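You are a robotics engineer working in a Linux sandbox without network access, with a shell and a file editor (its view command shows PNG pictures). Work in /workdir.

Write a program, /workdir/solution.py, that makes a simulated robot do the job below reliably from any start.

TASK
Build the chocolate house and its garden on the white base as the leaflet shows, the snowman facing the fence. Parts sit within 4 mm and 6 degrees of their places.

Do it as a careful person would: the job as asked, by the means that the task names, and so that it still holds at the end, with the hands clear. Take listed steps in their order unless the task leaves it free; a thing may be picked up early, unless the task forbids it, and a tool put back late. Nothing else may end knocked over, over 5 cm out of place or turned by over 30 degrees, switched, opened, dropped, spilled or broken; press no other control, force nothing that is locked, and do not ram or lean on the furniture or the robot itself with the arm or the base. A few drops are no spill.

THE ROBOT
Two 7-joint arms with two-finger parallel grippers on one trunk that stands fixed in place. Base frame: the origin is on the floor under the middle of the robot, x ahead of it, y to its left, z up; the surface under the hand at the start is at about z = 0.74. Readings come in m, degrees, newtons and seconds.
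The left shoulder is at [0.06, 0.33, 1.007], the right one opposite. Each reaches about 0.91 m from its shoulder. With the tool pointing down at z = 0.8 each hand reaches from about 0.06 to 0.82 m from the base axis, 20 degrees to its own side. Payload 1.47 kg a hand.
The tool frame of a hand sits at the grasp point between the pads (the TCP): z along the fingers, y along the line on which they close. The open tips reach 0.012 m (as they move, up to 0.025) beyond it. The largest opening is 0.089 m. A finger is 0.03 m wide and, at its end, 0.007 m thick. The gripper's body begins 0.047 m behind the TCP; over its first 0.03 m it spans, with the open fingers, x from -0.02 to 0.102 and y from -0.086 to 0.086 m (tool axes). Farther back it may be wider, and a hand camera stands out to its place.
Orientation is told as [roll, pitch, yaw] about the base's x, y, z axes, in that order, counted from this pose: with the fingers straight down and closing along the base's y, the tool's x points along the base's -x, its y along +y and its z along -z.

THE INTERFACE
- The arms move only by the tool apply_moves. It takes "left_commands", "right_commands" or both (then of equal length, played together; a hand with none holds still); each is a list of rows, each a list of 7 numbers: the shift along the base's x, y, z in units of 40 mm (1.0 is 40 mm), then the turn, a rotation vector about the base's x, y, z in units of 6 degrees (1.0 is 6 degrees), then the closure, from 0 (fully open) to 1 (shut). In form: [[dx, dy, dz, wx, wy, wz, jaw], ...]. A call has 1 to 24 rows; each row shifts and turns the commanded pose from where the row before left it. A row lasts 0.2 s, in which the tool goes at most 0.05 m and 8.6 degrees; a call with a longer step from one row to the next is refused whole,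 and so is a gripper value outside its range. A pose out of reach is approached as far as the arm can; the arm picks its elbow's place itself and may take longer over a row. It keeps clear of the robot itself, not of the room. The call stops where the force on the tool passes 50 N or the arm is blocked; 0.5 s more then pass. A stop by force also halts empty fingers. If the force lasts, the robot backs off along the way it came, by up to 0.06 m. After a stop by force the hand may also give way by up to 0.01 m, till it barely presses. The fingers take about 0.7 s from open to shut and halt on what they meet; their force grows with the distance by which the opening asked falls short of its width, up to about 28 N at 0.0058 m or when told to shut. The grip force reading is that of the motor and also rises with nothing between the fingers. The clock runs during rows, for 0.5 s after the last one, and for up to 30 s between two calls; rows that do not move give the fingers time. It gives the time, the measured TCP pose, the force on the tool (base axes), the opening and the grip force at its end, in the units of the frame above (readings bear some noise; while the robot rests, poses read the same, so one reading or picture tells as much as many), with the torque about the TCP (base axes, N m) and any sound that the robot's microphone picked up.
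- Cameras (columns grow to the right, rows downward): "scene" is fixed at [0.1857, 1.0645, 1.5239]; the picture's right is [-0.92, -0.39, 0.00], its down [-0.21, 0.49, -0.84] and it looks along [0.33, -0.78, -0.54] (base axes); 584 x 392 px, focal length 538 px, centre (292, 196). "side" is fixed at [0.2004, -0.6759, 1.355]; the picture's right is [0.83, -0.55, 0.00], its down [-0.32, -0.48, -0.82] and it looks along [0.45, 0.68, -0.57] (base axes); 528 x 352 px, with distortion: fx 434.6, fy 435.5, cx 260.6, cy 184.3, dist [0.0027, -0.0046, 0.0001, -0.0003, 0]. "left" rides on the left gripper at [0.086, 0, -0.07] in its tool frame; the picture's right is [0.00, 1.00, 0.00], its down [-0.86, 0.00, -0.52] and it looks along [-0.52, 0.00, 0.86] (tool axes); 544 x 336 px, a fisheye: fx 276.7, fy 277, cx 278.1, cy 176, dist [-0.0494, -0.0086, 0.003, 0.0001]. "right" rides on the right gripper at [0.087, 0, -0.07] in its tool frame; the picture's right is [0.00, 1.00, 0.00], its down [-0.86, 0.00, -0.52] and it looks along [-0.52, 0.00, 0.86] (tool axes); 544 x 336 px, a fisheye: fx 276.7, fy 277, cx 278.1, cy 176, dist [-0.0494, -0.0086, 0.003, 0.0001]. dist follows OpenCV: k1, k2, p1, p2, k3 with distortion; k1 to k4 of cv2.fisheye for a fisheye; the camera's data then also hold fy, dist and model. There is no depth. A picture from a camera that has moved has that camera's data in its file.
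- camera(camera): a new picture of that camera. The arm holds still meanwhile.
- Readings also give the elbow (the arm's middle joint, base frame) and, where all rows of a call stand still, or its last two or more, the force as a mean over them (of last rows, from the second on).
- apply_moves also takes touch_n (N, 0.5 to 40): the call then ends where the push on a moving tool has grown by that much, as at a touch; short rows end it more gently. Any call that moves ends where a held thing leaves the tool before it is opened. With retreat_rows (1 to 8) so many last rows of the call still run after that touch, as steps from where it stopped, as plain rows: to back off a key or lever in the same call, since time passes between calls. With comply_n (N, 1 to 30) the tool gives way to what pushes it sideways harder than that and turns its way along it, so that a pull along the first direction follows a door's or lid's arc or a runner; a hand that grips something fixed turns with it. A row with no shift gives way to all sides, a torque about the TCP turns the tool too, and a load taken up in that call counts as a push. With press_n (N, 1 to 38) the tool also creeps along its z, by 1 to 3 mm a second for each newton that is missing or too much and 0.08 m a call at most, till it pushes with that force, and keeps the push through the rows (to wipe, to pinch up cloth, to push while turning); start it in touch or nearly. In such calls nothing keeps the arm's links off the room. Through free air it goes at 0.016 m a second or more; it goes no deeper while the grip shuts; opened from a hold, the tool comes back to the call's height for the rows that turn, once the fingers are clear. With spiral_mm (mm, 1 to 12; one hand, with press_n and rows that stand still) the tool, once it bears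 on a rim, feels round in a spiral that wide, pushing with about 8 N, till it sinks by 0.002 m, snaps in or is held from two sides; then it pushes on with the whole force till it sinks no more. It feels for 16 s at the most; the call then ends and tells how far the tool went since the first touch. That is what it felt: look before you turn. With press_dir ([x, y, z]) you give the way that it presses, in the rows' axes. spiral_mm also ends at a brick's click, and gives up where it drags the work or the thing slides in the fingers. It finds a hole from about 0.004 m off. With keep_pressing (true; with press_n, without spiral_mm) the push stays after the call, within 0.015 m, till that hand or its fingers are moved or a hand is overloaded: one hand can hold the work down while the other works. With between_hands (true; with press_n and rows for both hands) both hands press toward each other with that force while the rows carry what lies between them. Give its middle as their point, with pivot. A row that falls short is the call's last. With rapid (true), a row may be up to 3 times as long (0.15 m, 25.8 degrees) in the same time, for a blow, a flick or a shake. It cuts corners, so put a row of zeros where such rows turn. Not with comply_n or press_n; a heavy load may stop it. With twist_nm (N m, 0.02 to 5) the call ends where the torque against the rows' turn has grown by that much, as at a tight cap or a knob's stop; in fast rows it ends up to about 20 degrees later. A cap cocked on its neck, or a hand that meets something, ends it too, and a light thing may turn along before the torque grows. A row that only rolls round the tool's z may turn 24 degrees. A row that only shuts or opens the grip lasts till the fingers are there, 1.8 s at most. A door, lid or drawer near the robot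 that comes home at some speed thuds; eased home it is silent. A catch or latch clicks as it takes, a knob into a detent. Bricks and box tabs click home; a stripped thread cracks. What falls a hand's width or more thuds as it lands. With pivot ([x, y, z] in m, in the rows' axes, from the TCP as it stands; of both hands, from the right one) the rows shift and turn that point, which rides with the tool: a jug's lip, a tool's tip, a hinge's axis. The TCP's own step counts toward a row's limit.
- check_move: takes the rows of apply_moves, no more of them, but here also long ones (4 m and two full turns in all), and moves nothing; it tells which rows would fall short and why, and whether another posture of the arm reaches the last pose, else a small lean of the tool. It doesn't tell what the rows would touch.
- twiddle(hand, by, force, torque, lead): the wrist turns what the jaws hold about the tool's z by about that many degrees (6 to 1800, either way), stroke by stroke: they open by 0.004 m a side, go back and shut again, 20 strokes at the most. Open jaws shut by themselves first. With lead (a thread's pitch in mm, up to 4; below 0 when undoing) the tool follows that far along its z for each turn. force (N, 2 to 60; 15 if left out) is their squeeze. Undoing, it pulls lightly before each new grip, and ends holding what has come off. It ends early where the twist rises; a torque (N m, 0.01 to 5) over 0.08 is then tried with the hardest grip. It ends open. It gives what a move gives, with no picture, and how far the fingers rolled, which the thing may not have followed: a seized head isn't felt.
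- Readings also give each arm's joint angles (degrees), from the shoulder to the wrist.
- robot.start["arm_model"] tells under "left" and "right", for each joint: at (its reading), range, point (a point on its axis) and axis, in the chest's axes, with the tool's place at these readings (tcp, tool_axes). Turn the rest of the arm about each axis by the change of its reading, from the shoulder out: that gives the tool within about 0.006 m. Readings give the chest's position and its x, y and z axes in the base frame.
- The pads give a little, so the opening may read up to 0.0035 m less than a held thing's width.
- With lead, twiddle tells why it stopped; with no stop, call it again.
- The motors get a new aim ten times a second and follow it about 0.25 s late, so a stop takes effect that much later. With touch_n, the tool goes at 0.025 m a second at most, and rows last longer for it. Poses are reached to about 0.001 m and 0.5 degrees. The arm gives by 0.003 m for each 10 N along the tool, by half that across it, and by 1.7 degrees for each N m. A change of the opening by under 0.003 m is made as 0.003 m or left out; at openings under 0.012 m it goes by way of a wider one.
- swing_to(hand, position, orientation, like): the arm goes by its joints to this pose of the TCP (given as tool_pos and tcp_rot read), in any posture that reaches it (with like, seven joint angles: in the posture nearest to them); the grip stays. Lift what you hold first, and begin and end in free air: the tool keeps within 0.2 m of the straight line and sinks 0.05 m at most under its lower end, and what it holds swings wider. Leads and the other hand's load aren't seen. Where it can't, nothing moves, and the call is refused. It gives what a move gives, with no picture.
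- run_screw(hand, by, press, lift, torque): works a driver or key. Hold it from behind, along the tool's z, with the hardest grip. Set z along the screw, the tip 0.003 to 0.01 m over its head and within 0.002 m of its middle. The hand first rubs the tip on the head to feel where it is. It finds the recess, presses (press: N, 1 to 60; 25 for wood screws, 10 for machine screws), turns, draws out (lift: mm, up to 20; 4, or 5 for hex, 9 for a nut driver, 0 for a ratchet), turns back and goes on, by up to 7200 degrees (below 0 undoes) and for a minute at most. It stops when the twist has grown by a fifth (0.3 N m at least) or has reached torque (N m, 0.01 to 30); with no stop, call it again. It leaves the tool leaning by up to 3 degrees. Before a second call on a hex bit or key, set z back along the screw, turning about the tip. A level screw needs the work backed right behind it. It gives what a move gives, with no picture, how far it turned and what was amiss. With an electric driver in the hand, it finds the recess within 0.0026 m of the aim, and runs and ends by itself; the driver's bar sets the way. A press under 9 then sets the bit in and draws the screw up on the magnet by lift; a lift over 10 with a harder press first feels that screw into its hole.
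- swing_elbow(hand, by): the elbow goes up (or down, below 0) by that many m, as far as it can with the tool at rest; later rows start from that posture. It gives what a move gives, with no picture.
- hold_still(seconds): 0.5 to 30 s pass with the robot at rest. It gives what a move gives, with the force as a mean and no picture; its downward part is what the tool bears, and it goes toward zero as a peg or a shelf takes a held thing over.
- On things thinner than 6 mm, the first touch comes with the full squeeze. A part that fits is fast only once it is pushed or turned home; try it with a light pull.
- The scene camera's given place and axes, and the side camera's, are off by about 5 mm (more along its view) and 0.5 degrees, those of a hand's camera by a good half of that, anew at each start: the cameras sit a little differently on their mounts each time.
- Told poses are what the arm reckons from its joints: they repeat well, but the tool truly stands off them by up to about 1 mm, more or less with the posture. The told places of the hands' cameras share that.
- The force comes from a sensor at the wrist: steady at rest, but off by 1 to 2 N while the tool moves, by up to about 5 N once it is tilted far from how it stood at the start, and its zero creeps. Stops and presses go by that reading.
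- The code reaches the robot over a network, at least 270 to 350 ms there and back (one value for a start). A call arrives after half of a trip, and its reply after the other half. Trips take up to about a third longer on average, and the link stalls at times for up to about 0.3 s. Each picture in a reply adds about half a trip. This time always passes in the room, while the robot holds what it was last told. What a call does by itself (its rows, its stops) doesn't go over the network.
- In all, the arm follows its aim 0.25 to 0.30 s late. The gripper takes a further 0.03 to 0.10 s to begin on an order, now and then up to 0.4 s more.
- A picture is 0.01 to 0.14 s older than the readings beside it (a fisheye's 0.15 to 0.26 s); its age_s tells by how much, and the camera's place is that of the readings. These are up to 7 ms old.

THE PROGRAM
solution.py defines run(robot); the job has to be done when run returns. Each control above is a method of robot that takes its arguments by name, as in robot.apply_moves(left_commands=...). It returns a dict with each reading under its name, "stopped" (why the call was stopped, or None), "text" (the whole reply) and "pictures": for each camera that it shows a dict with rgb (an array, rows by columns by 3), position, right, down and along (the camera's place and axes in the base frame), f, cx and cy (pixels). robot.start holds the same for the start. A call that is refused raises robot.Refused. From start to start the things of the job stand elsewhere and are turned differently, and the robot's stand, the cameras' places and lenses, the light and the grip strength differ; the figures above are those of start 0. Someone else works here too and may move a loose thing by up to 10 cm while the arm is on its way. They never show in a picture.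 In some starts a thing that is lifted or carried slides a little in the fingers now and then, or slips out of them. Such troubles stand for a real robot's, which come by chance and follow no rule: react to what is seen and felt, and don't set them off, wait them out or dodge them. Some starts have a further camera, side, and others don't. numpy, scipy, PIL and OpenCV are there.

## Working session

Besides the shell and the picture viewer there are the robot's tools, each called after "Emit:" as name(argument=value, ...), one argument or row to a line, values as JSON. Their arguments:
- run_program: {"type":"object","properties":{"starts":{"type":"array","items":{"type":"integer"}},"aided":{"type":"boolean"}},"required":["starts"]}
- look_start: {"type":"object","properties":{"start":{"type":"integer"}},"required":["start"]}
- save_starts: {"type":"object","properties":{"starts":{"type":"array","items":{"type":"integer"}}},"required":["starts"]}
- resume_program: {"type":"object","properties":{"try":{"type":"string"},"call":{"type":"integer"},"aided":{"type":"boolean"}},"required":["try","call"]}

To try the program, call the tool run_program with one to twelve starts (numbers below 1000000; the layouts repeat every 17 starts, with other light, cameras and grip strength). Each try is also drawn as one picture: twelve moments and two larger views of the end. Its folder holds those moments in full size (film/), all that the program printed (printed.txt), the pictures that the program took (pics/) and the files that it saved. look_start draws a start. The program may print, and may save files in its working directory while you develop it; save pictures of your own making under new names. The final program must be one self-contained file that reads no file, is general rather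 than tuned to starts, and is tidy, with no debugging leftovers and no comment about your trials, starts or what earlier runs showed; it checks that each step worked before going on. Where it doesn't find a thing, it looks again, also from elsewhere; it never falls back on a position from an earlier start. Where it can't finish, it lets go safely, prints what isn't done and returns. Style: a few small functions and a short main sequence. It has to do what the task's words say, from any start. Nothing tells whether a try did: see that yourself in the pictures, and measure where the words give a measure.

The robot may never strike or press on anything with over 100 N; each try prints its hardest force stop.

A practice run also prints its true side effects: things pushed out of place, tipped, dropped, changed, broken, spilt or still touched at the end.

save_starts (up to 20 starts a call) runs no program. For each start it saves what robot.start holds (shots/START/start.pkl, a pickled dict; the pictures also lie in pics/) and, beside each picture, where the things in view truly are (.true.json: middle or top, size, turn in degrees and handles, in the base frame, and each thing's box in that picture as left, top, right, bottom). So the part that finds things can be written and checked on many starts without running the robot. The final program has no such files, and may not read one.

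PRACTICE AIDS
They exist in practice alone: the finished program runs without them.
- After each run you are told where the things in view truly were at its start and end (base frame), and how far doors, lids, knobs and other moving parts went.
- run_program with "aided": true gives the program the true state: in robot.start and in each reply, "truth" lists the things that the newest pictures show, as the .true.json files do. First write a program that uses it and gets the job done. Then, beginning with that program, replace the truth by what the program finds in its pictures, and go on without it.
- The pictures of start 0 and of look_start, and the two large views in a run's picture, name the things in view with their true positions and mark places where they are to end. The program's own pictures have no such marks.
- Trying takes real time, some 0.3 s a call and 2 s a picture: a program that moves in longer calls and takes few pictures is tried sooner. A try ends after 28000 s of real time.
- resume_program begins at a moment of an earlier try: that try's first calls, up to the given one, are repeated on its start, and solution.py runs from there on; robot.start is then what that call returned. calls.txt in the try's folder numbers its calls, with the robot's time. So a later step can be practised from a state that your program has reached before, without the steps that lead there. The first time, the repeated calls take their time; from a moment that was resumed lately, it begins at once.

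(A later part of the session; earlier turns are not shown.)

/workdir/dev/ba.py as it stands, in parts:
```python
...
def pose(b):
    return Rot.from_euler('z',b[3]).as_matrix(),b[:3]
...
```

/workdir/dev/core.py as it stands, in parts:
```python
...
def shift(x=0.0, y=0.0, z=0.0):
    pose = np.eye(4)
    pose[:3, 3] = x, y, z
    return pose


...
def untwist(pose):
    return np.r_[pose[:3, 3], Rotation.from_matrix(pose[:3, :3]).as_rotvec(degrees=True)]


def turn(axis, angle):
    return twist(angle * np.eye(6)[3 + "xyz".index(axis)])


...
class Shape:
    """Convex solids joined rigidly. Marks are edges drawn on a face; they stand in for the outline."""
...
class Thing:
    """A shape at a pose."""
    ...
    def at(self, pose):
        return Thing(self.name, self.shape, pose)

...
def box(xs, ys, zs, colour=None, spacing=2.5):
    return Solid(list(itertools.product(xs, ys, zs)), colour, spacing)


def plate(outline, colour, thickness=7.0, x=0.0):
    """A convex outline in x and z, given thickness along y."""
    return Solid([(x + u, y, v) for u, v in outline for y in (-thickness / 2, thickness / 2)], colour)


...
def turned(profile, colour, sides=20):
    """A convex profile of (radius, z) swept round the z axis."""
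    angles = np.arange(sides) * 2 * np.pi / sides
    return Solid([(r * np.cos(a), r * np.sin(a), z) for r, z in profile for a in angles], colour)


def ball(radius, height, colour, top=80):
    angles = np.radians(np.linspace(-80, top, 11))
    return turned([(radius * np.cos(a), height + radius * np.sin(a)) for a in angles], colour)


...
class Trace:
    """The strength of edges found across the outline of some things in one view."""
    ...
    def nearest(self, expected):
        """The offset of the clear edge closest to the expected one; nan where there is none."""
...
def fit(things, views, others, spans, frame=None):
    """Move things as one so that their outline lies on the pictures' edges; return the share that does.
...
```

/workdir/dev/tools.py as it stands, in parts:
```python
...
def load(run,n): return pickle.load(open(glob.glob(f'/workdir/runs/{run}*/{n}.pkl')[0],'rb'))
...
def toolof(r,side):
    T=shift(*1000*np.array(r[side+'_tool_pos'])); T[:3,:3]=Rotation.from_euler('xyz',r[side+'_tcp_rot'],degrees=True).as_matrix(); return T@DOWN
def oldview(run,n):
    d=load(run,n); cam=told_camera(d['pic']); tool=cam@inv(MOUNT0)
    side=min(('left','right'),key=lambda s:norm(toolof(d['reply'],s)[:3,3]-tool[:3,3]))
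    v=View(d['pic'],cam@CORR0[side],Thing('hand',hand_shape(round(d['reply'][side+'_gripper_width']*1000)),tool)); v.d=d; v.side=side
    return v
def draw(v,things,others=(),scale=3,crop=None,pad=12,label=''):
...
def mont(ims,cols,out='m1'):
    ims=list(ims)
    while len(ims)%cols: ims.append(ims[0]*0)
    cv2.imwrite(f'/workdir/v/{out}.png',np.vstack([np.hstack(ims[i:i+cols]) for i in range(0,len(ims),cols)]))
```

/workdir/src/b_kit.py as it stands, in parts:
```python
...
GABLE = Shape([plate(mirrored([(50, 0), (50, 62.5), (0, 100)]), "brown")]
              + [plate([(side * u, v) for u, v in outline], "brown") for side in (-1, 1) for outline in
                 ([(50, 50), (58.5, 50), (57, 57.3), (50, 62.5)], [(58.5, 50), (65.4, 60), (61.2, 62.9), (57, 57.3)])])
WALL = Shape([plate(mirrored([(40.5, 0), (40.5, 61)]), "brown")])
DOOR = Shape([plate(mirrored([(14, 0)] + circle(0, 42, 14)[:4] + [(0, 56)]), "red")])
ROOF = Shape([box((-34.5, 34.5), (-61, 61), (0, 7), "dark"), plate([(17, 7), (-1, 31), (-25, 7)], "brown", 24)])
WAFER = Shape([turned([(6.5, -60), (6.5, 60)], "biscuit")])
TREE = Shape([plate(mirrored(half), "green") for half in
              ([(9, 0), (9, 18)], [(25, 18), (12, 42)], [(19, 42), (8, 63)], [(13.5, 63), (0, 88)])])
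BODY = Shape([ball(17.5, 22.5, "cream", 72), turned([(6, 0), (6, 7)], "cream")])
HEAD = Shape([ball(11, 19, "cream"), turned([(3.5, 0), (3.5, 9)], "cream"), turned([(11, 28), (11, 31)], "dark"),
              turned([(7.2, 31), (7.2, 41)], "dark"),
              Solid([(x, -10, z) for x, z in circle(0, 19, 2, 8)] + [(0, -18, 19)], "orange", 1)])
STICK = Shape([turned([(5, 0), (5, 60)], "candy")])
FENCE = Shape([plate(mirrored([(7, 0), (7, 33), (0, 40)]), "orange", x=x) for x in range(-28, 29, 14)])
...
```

View /workdir/v/m1.png

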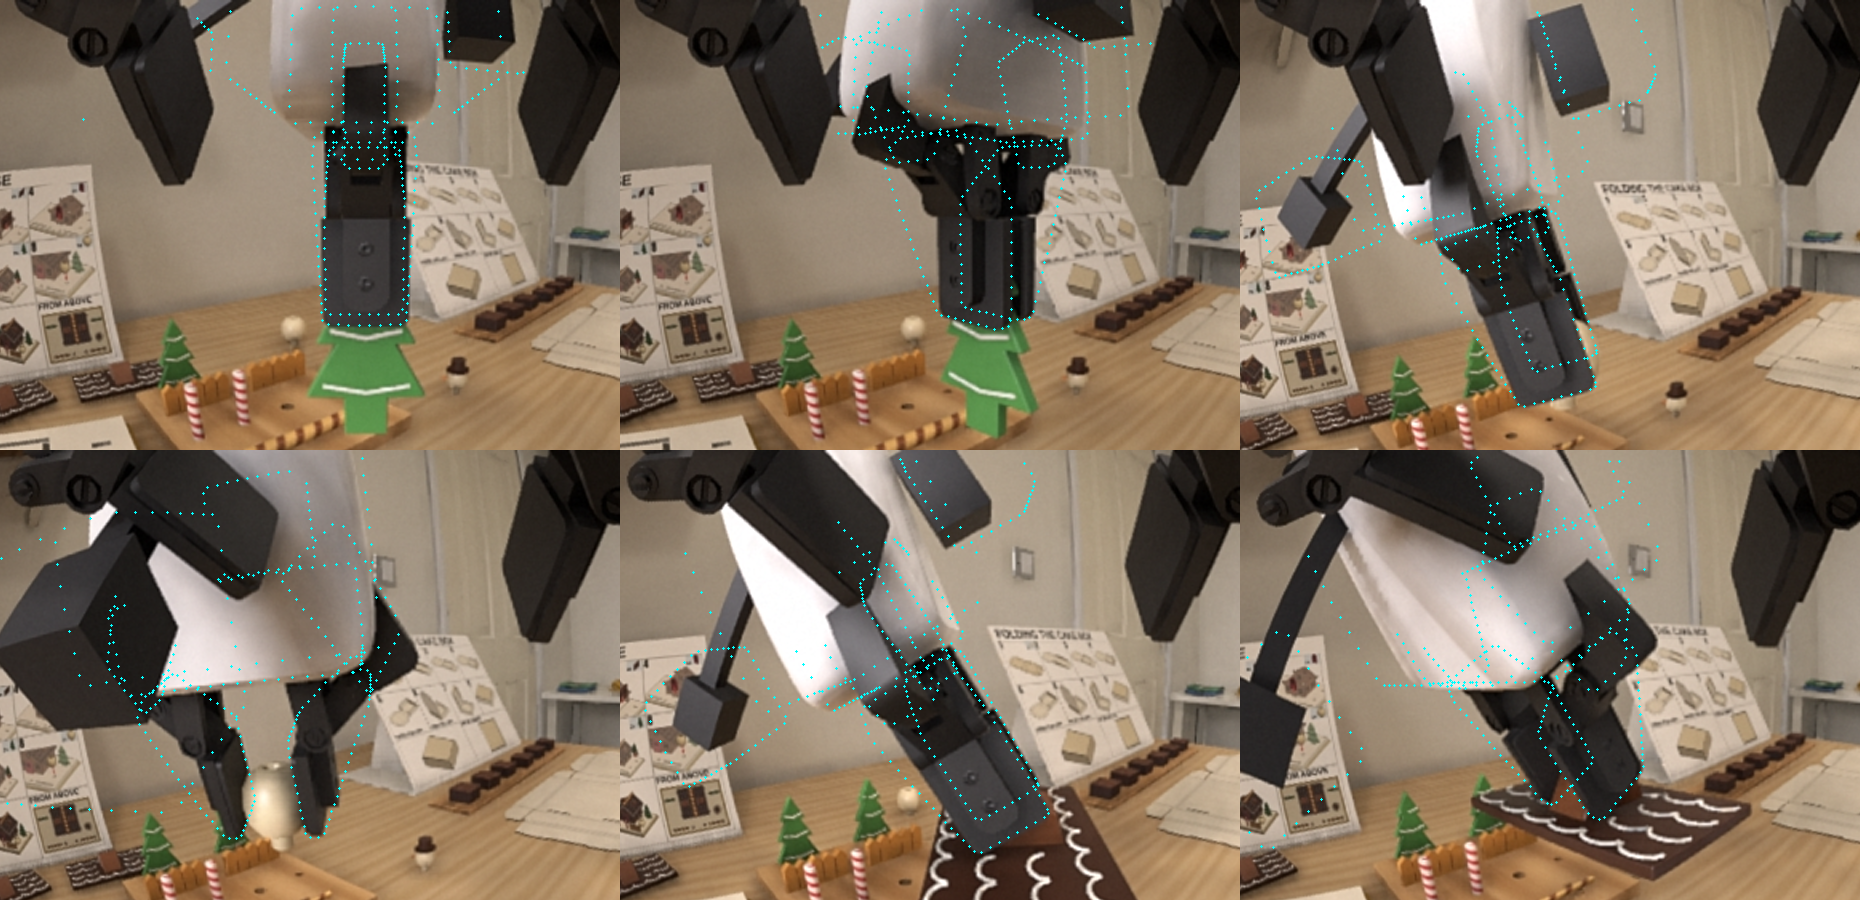

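```bash
cd /workdir; python3 - <<'E'
s=open('dev/tools.py').read()
s=s.replace("    side=min(('left','right'),key=lambda s:norm(toolof(d['reply'],s)[:3,3]-tool[:3,3]))\n","    if run=='003': side='left' if n[0] in 'bk' else 'right'; d['reply'][side+'_gripper_width']=.089\n    else: side=min(('left','right'),key=lambda s:norm(toolof(d['reply'],s)[:3,3]-tool[:3,3]))\n")
open('dev/tools.py','w').write(s)
E
cat > dev/t_rack.py <<'E'
import sys; sys.path.insert(0,'dev')
from tools import *
F=shift(504,345,746.5)@turn('z',-91)
rack=[Thing(n,s,F@shift(0,y)) for n,s,y in (('door',DOOR,-84),('wall',WALL,-42),('wall',WALL,0),('gable',GABLE,42),('gable',GABLE,84))]
bo=Thing('b',Shape([box((-60,60),(-110,110),(-6,10))]),F)
vs=[oldview('003',f'k{i}') for i in range(6)]
t=time.time(); print(fit(rack,vs[:3],rack+[bo],(8,8,3,0,0,4),F),time.time()-t)
for p in rack:
    sh=fit([p],vs,rack+[bo],(2,2,1,0,0,1)); print(p.name,sh,untwist(inv(F)@p.pose))
for v in vs:
    q=[p.at(p.pose) for p in rack]; print([ (round(float(fit([p],[v],q+[bo],(2,2,0,0,0,1))),2),untwist(inv(r.pose)@p.pose)[[0,1,5]].round(1).tolist()) for p,r in zip(q,rack)])
mont([draw(v,rack+[bo],rack+[bo],3,(800,600)) for v in vs[:4]],2)
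E
python3 dev/t_rack.py
```

```text
0.8689991863303499 0.2607996463775635
door 0.9563106796116505 [  0.11 -84.84   0.55   0.     0.     0.59]
wall 0.9093198992443325 [ -0.17 -42.96   0.21   0.     0.     0.17]
wall 0.872093023255814 [-0.33 -0.86  0.65  0.    0.    0.19]
gable 0.8577464788732394 [-1.02 41.43  1.12  0.    0.    0.34]
gable 0.8540772532188842 [-1.23 83.34  1.16  0.    0.    0.38]
[(0.96, [0.2, 0.0, 0.2]), (0.99, [0.1, -0.0, 0.2]), (0.89, [0.8, -0.0, 0.0]), (0.94, [-0.0, -0.0, 0.0]), (0.91, [0.0, -0.4, -0.0])]
[(1.0, [0.4, 0.1, 0.3]), (0.86, [0.8, -0.1, -0.4]), (0.95, [0.5, -0.6, -0.8]), (0.88, [-0.1, 0.1, -0.1]), (0.86, [-0.1, 0.2, -0.1])]
[(0.96, [-0.1, -0.1, 0.5]), (0.98, [0.5, -0.0, -0.0]), (0.82, [0.5, 0.1, -0.3]), (0.86, [-0.1, -0.1, -0.1]), (0.8, [0.1, 0.0, -0.1])]
[(0.98, [-0.1, 0.1, 0.5]), (0.91, [0.2, 0.2, -0.2]), (0.91, [0.2, -0.1, -0.3]), (0.88, [0.1, 0.2, 0.0]), (0.91, [-0.2, 0.4, -0.0])]
[(0.0, [0.0, 0.0, 0.0]), (0.89, [-0.1, 0.1, 0.3]), (0.87, [-0.1, 1.2, -0.1]), (0.77, [-0.4, 0.1, -0.1]), (0.92, [-0.1, 0.0, 0.0])]
[(0.93, [-0.5, 0.4, 0.0]), (0.91, [-0.0, 0.0, -0.0]), (0.93, [-0.4, 0.6, -0.9]), (0.86, [0.3, -0.0, -0.0]), (0.83, [-0.2, -0.0, 0.0])]
```

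View /workdir/v/m1.png

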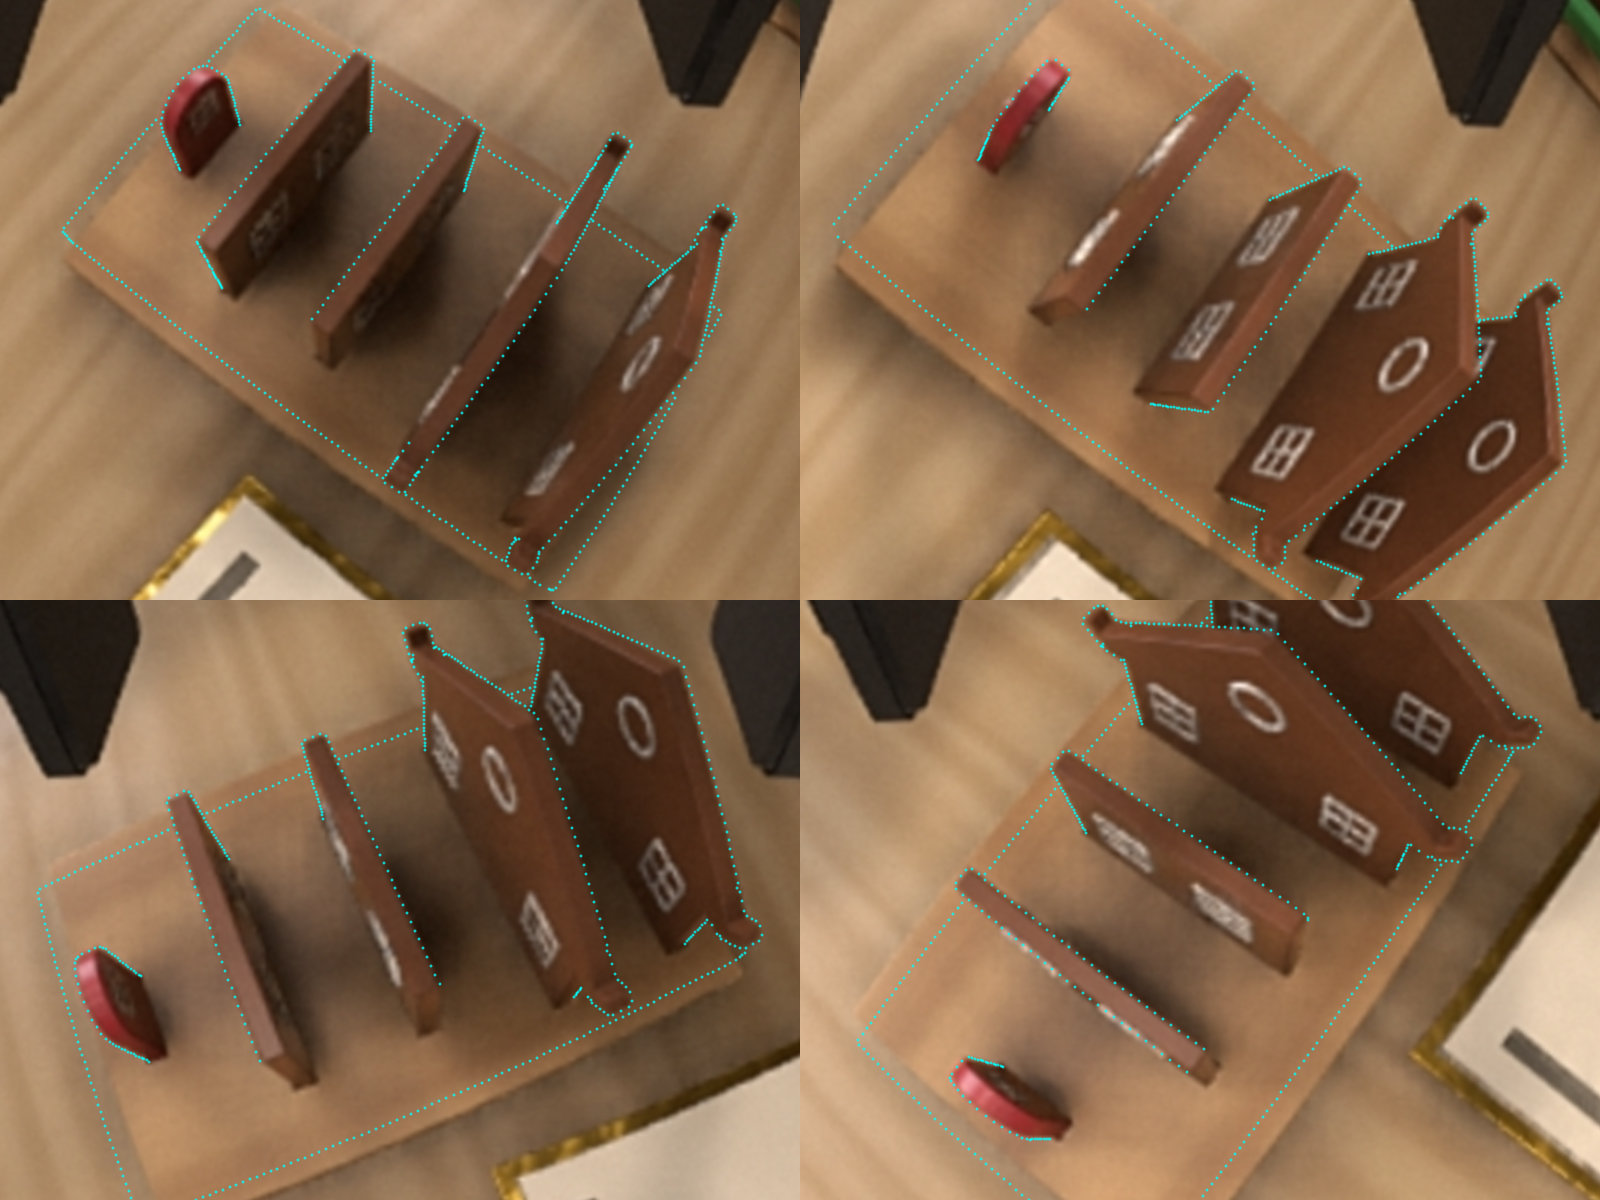

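```bash
cd /workdir; cat > dev/t_tray.py <<'E'
import sys; sys.path.insert(0,'dev')
from tools import *
F=shift(609,-147,746.3)@turn('z',-90)
tray=[Thing(n,s,F@shift(x,y)) for n,s,x,y in (('tree',TREE,-47,77),('tree',TREE,47,77),('fence',FENCE,-47,33),('fence',FENCE,47,33),('stick',STICK,-72,-19),('stick',STICK,-26,-19))]
tray.append(Thing('wafer',WAFER,F@shift(0,-77.3,16.5)@turn('y',90)))
bo=Thing('b',Shape([box((-97,97),(-100,100),(-6,10))]),F)
vs=[oldview('003',f't{i}') for i in range(7)]
print(fit(tray,vs[:3],tray+[bo],(8,8,3,0,0,4),F))
for p in tray:
    sh=fit([p],vs,tray+[bo],(2,2,1,0,0,1 if p.name!='stick' else 0),shift(*p.pose[:3,3])@turn('z',-90)); print(p.name,round(sh,2),untwist(inv(F)@p.pose))
ims=[draw(vs[2],tray+[bo],tray+[bo],3,(800,600)),draw(vs[4],tray+[bo],tray+[bo],3,(800,600))]
mont(ims,2,'m1')
ims=[]
r=Thing('roof',ROOF,shift(767,-52,740.3)@turn('z',180)); fv=[oldview('003','f0'),oldview('003','f1'),oldview('006','roof_pre')]
print(fit([r],fv,[],(5,5,1,0,0,4)),untwist(r.pose))
ims+=[draw(v,[Thing('',Shape([s]),r.pose) for s in ROOF.solids],[],4,(500,330)) for v in fv]
v=oldview('006','roof_A'); T=toolof(v.d['other'],'right'); g=inv(toolof(load('006','roof_at')['reply'],'right'))@r.pose
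q=r.at(T@g); print(fit([q],[v],[],(4,4,4,0,2,0))); ims.append(draw(v,[Thing('',Shape([s]),q.pose) for s in ROOF.solids],[],3,(500,330)))
b=Thing('body',BODY,shift(758,-299,740.3)); bv=[oldview('003','s0'),oldview('003','s1'),oldview('006','body_pre')]
print(fit([b],bv,[],(5,5,2,0,0,0)),untwist(b.pose)); ims+=[draw(v,[b],[],5,(500,330)) for v in bv]
v=oldview('006','tree_A'); ims.append(draw(v,[b],[],8,(500,330)))
h=Thing('head',HEAD,shift(511.5,-329.8,740.3)@turn('z',160)); hv=[oldview('003',f'h{i}') for i in range(4)]
print(fit([h],hv,[],(5,5,2,0,0,0)),untwist(h.pose)); ims+=[draw(v,[h],[],6,(500,330)) for v in hv]
mont(ims,4,'m2')
E
python3 dev/t_tray.py
```

```text
0.7707567964731815
tree 0.74 [-47.16  78.22  -0.01   0.     0.     0.67]
tree 0.82 [47.15 78.52  0.36  0.    0.    0.48]
fence 0.75 [-47.    33.59   0.76   0.     0.     0.22]
fence 0.81 [47.11 34.28  0.33  0.    0.    0.53]
stick 0.78 [-71.68 -18.31  -0.33   0.     0.     0.25]
stick 0.79 [-25.66 -18.09  -0.46   0.     0.     0.25]
wafer 0.7 [  0.39 -76.14  16.51  -0.11  90.     0.11]
0.8253638253638254 [768.26 -52.14 743.61   0.     0.   179.65]
0.7300613496932515
0.7055555555555556 [ 758.14 -299.71  741.96    0.      0.      0.  ]
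0.4449152542372881 [ 511.25 -328.69  741.51    0.      0.    160.  ]
```

View /workdir/v/m1.png

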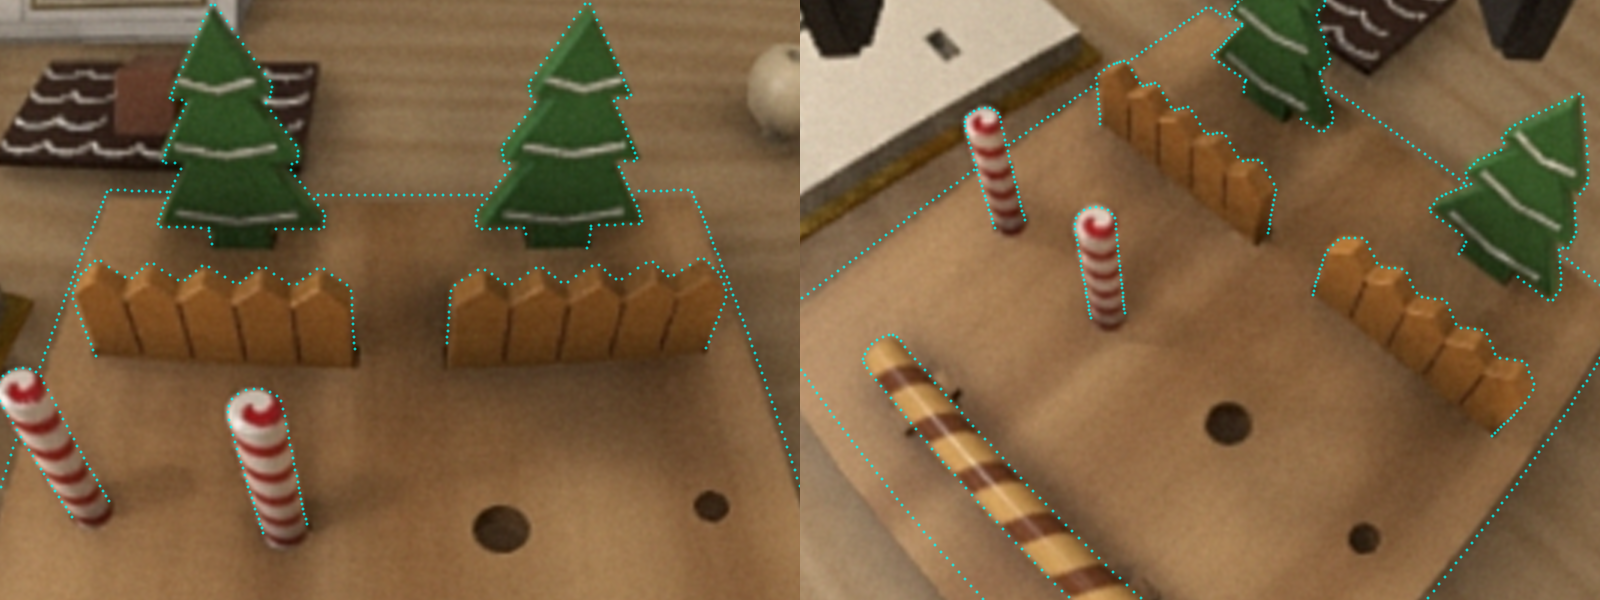

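View /workdir/v/m2.png

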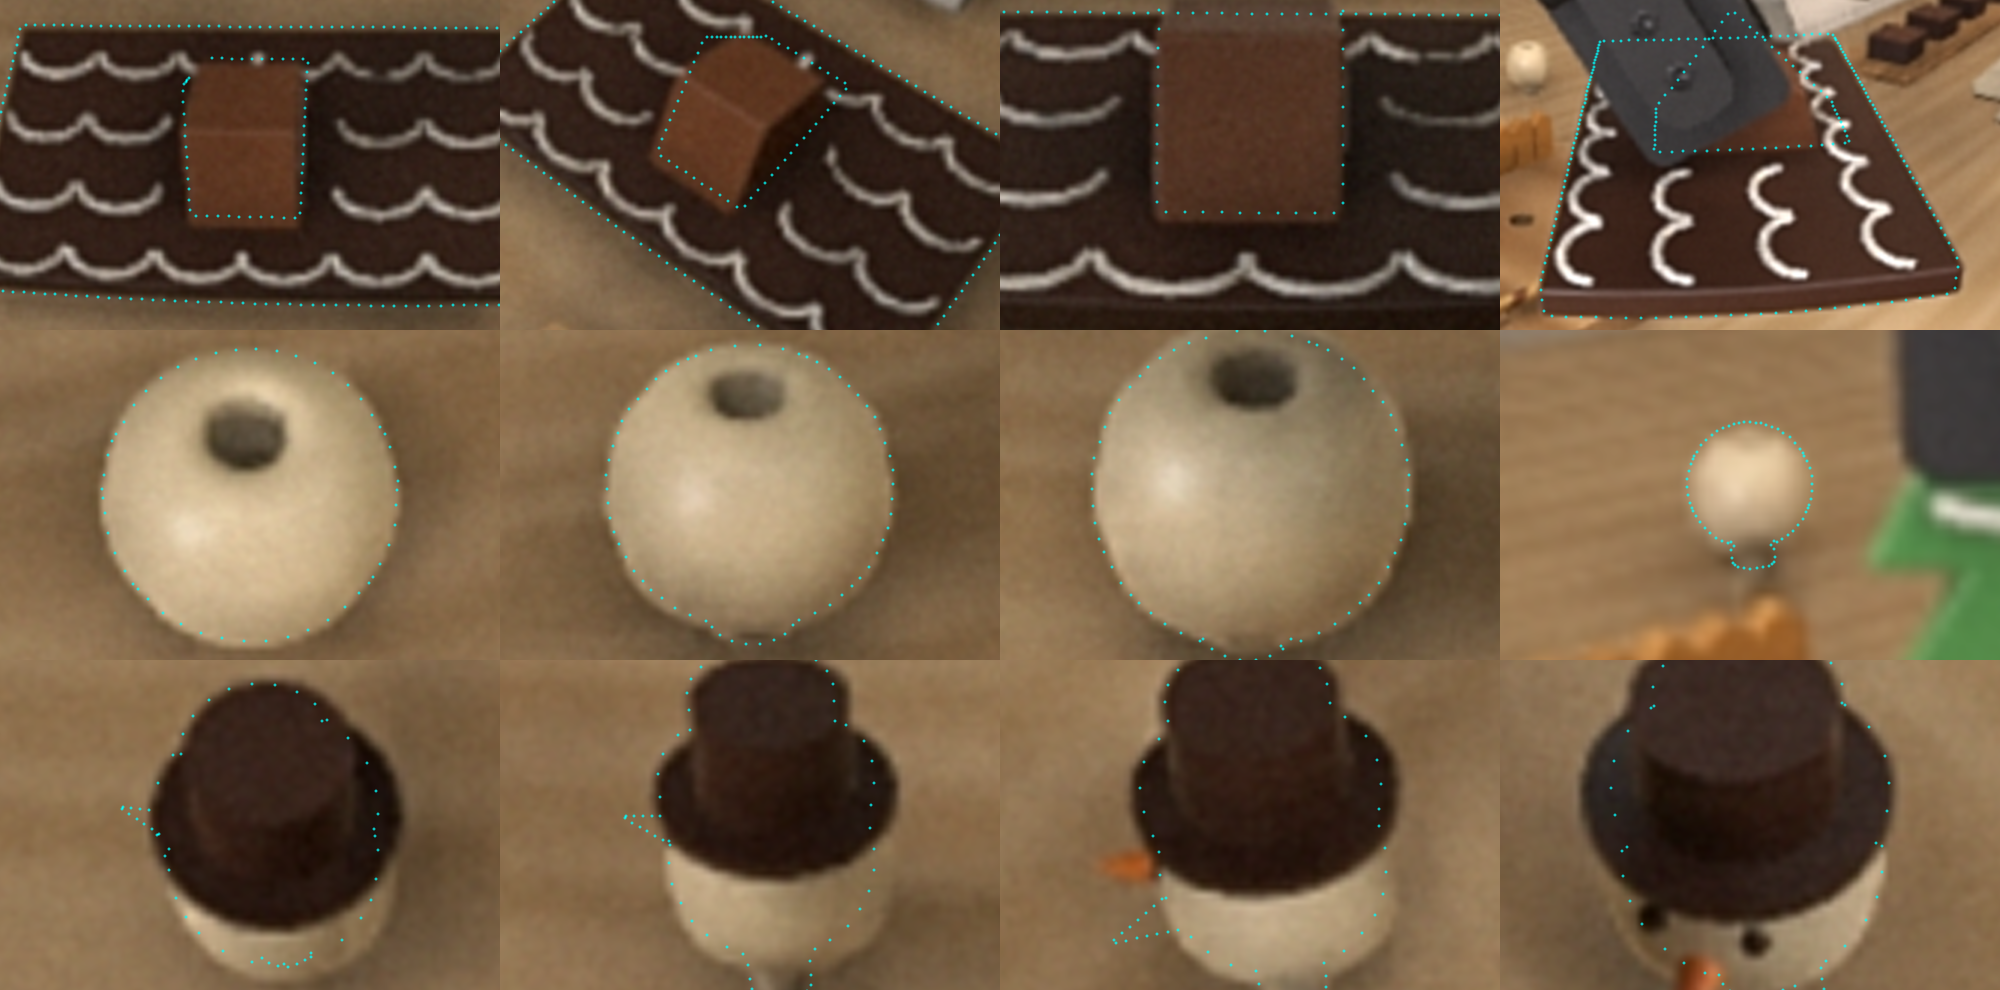

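```bash
cd /workdir; cat > dev/t_dims.py <<'E'
import sys; sys.path.insert(0,'dev')
from tools import *
from scipy.optimize import minimize
def opt(make,x0,vs,it=3):
    def f(x):
        m=[]
        for v,ths in zip(vs,make(x)):
            for t in ths:
                tr=Trace(v,[t],[],4); m.append(np.nan_to_num(tr.nearest(np.zeros(len(tr.points))),nan=4))
        m=np.concatenate(m); return np.mean(np.log1p((m/.7)**2))
    x=np.array(x0,float); best=f(x)
    for st in (1,1,.5,.5,.25,.25):
        for i in range(len(x)):
            for sg in (1,-1):
                while True:
                    y=x.copy(); y[i]+=sg*st; c=f(y)
                    if c<best and abs(y[i]-x0[i])<5: x,best=y,c
                    else: break
    print(x,best); return x
hv=[oldview('003',f'h{i}') for i in range(4)]+[oldview('006','head_pre')]
def head(x):
    P=shift(x[0],x[1],740.3)
    s=Shape([ball(x[2],x[3],'cream'),turned([(3.5,0),(3.5,9)],'c'),turned([(x[4],x[5]),(x[4],x[6])],'d'),turned([(x[7],x[6]),(x[7],x[8])],'d')])
    return [[Thing('',s,P)]]*5
x=opt(head,[511.5,-329.8,12,18,12.5,28,30,7.5,41],hv); ims=[draw(v,head(x)[0],[],4,(380,300)) for v in hv]
bv=[oldview('003','s0'),oldview('003','s1'),oldview('006','body_pre')]
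def body(x): return [[Thing('',Shape([ball(x[2],x[3],'c',72),turned([(6,0),(6,7)],'c')]),shift(x[0],x[1],740.3))]]*3
x=opt(body,[758,-299.5,18,23],bv)
fv=[oldview('003','f0'),oldview('003','f1'),oldview('006','roof_pre'),oldview('003','t2'),oldview('003','b0')]
def roof(x):
    P=shift(x[0],x[1],740.3)@turn('z',179.7)
    return [[Thing('',Shape([box((-x[2],x[2]),(-x[3],x[3]),(0,x[4]))]),P),Thing('',Shape([plate([(x[5],x[4]),(x[6],x[7]),(x[8],x[4])],'b',x[9])]),P)]]*5
x=opt(roof,[767,-52,34.5,61,7,17,-1,31,-25,24],fv); ims+=[draw(v,roof(x)[0],[],3,(380,300)) for v in fv]
mont(ims,5)
E
time python3 dev/t_dims.py
```

```text
[ 511.75 -329.55   12.     18.25   12.5    28.5    29.75    8.25   40.75] 0.434585959123002
[ 758.75 -300.     17.75   23.5 ] 0.593496100364596
[770.   -51.    34.25  61.5    7.    16.5    1.    30.   -23.5   26.  ] 0.8504746378839256
real	0m11.272s
user	0m11.377s
sys	0m0.092s
```

View /workdir/v/m1.png

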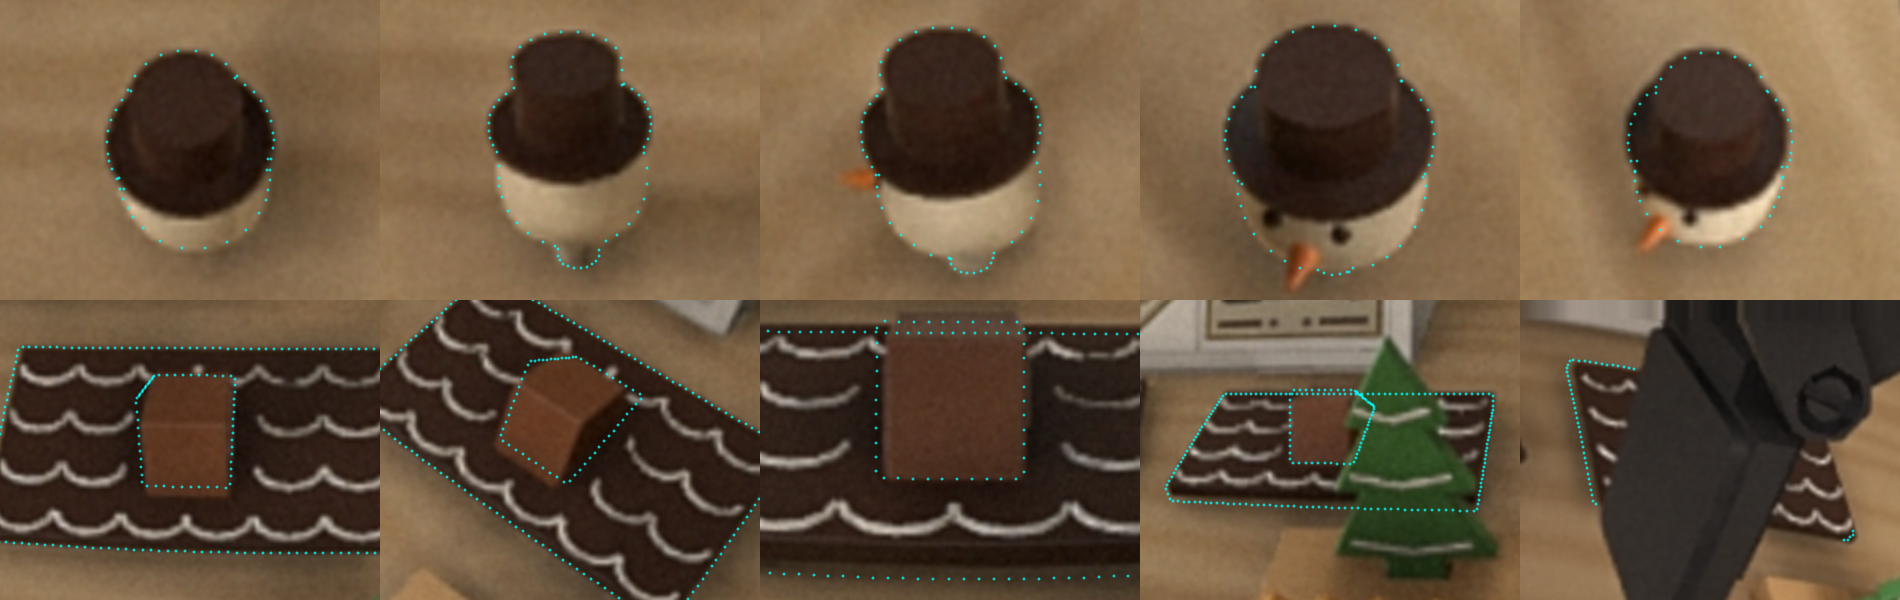

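```bash
cd /workdir; python3 - <<'E'
s=open('dev/t_dims.py').read()
s=s[:s.index('hv=[')]+'''
fv=[oldview('003','f0'),oldview('003','f1'),oldview('006','roof_pre'),oldview('003','t2'),oldview('003','t0')]
def roof(x):
    P=shift(x[0],x[1],740.3)@turn('z',179.7)
    return [[Thing('',Shape([box((-x[2],x[2]),(-x[3],x[3]),(x[10],x[4]))]),P),Thing('',Shape([plate([(x[5],x[4]),(x[6],x[7]),(x[8],x[4])],'b',x[9])]),P)]]*5
x=opt(roof,[768,-52,34.5,61,10,19,-1,31,-22,24,3],fv); ims=[draw(v,roof(x)[0],[],4,(640,400)) for v in fv[:3]]
v=oldview('006','roof_B'); ims.append(cv2.resize(v.rgb[::-1,::-1,::-1][170:280,170:346].astype(np.uint8),(640,400),interpolation=cv2.INTER_CUBIC))
v=oldview('006','tree_A'); ims.append(cv2.resize(v.rgb[::-1,::-1,::-1][215:278,10:110].astype(np.uint8),(640,400),interpolation=cv2.INTER_CUBIC))
v=oldview('006','roof_A'); ims.append(cv2.resize(v.rgb[::-1,::-1,::-1][200:325,110:310].astype(np.uint8),(640,400),interpolation=cv2.INTER_CUBIC))
mont(ims,3)
'''
exec(s)
E
```

```text
[768.5  -52.25  33.5   60.5   10.5   19.75   0.    31.   -22.25  24.75   3.5 ] 0.5610925127650903
```

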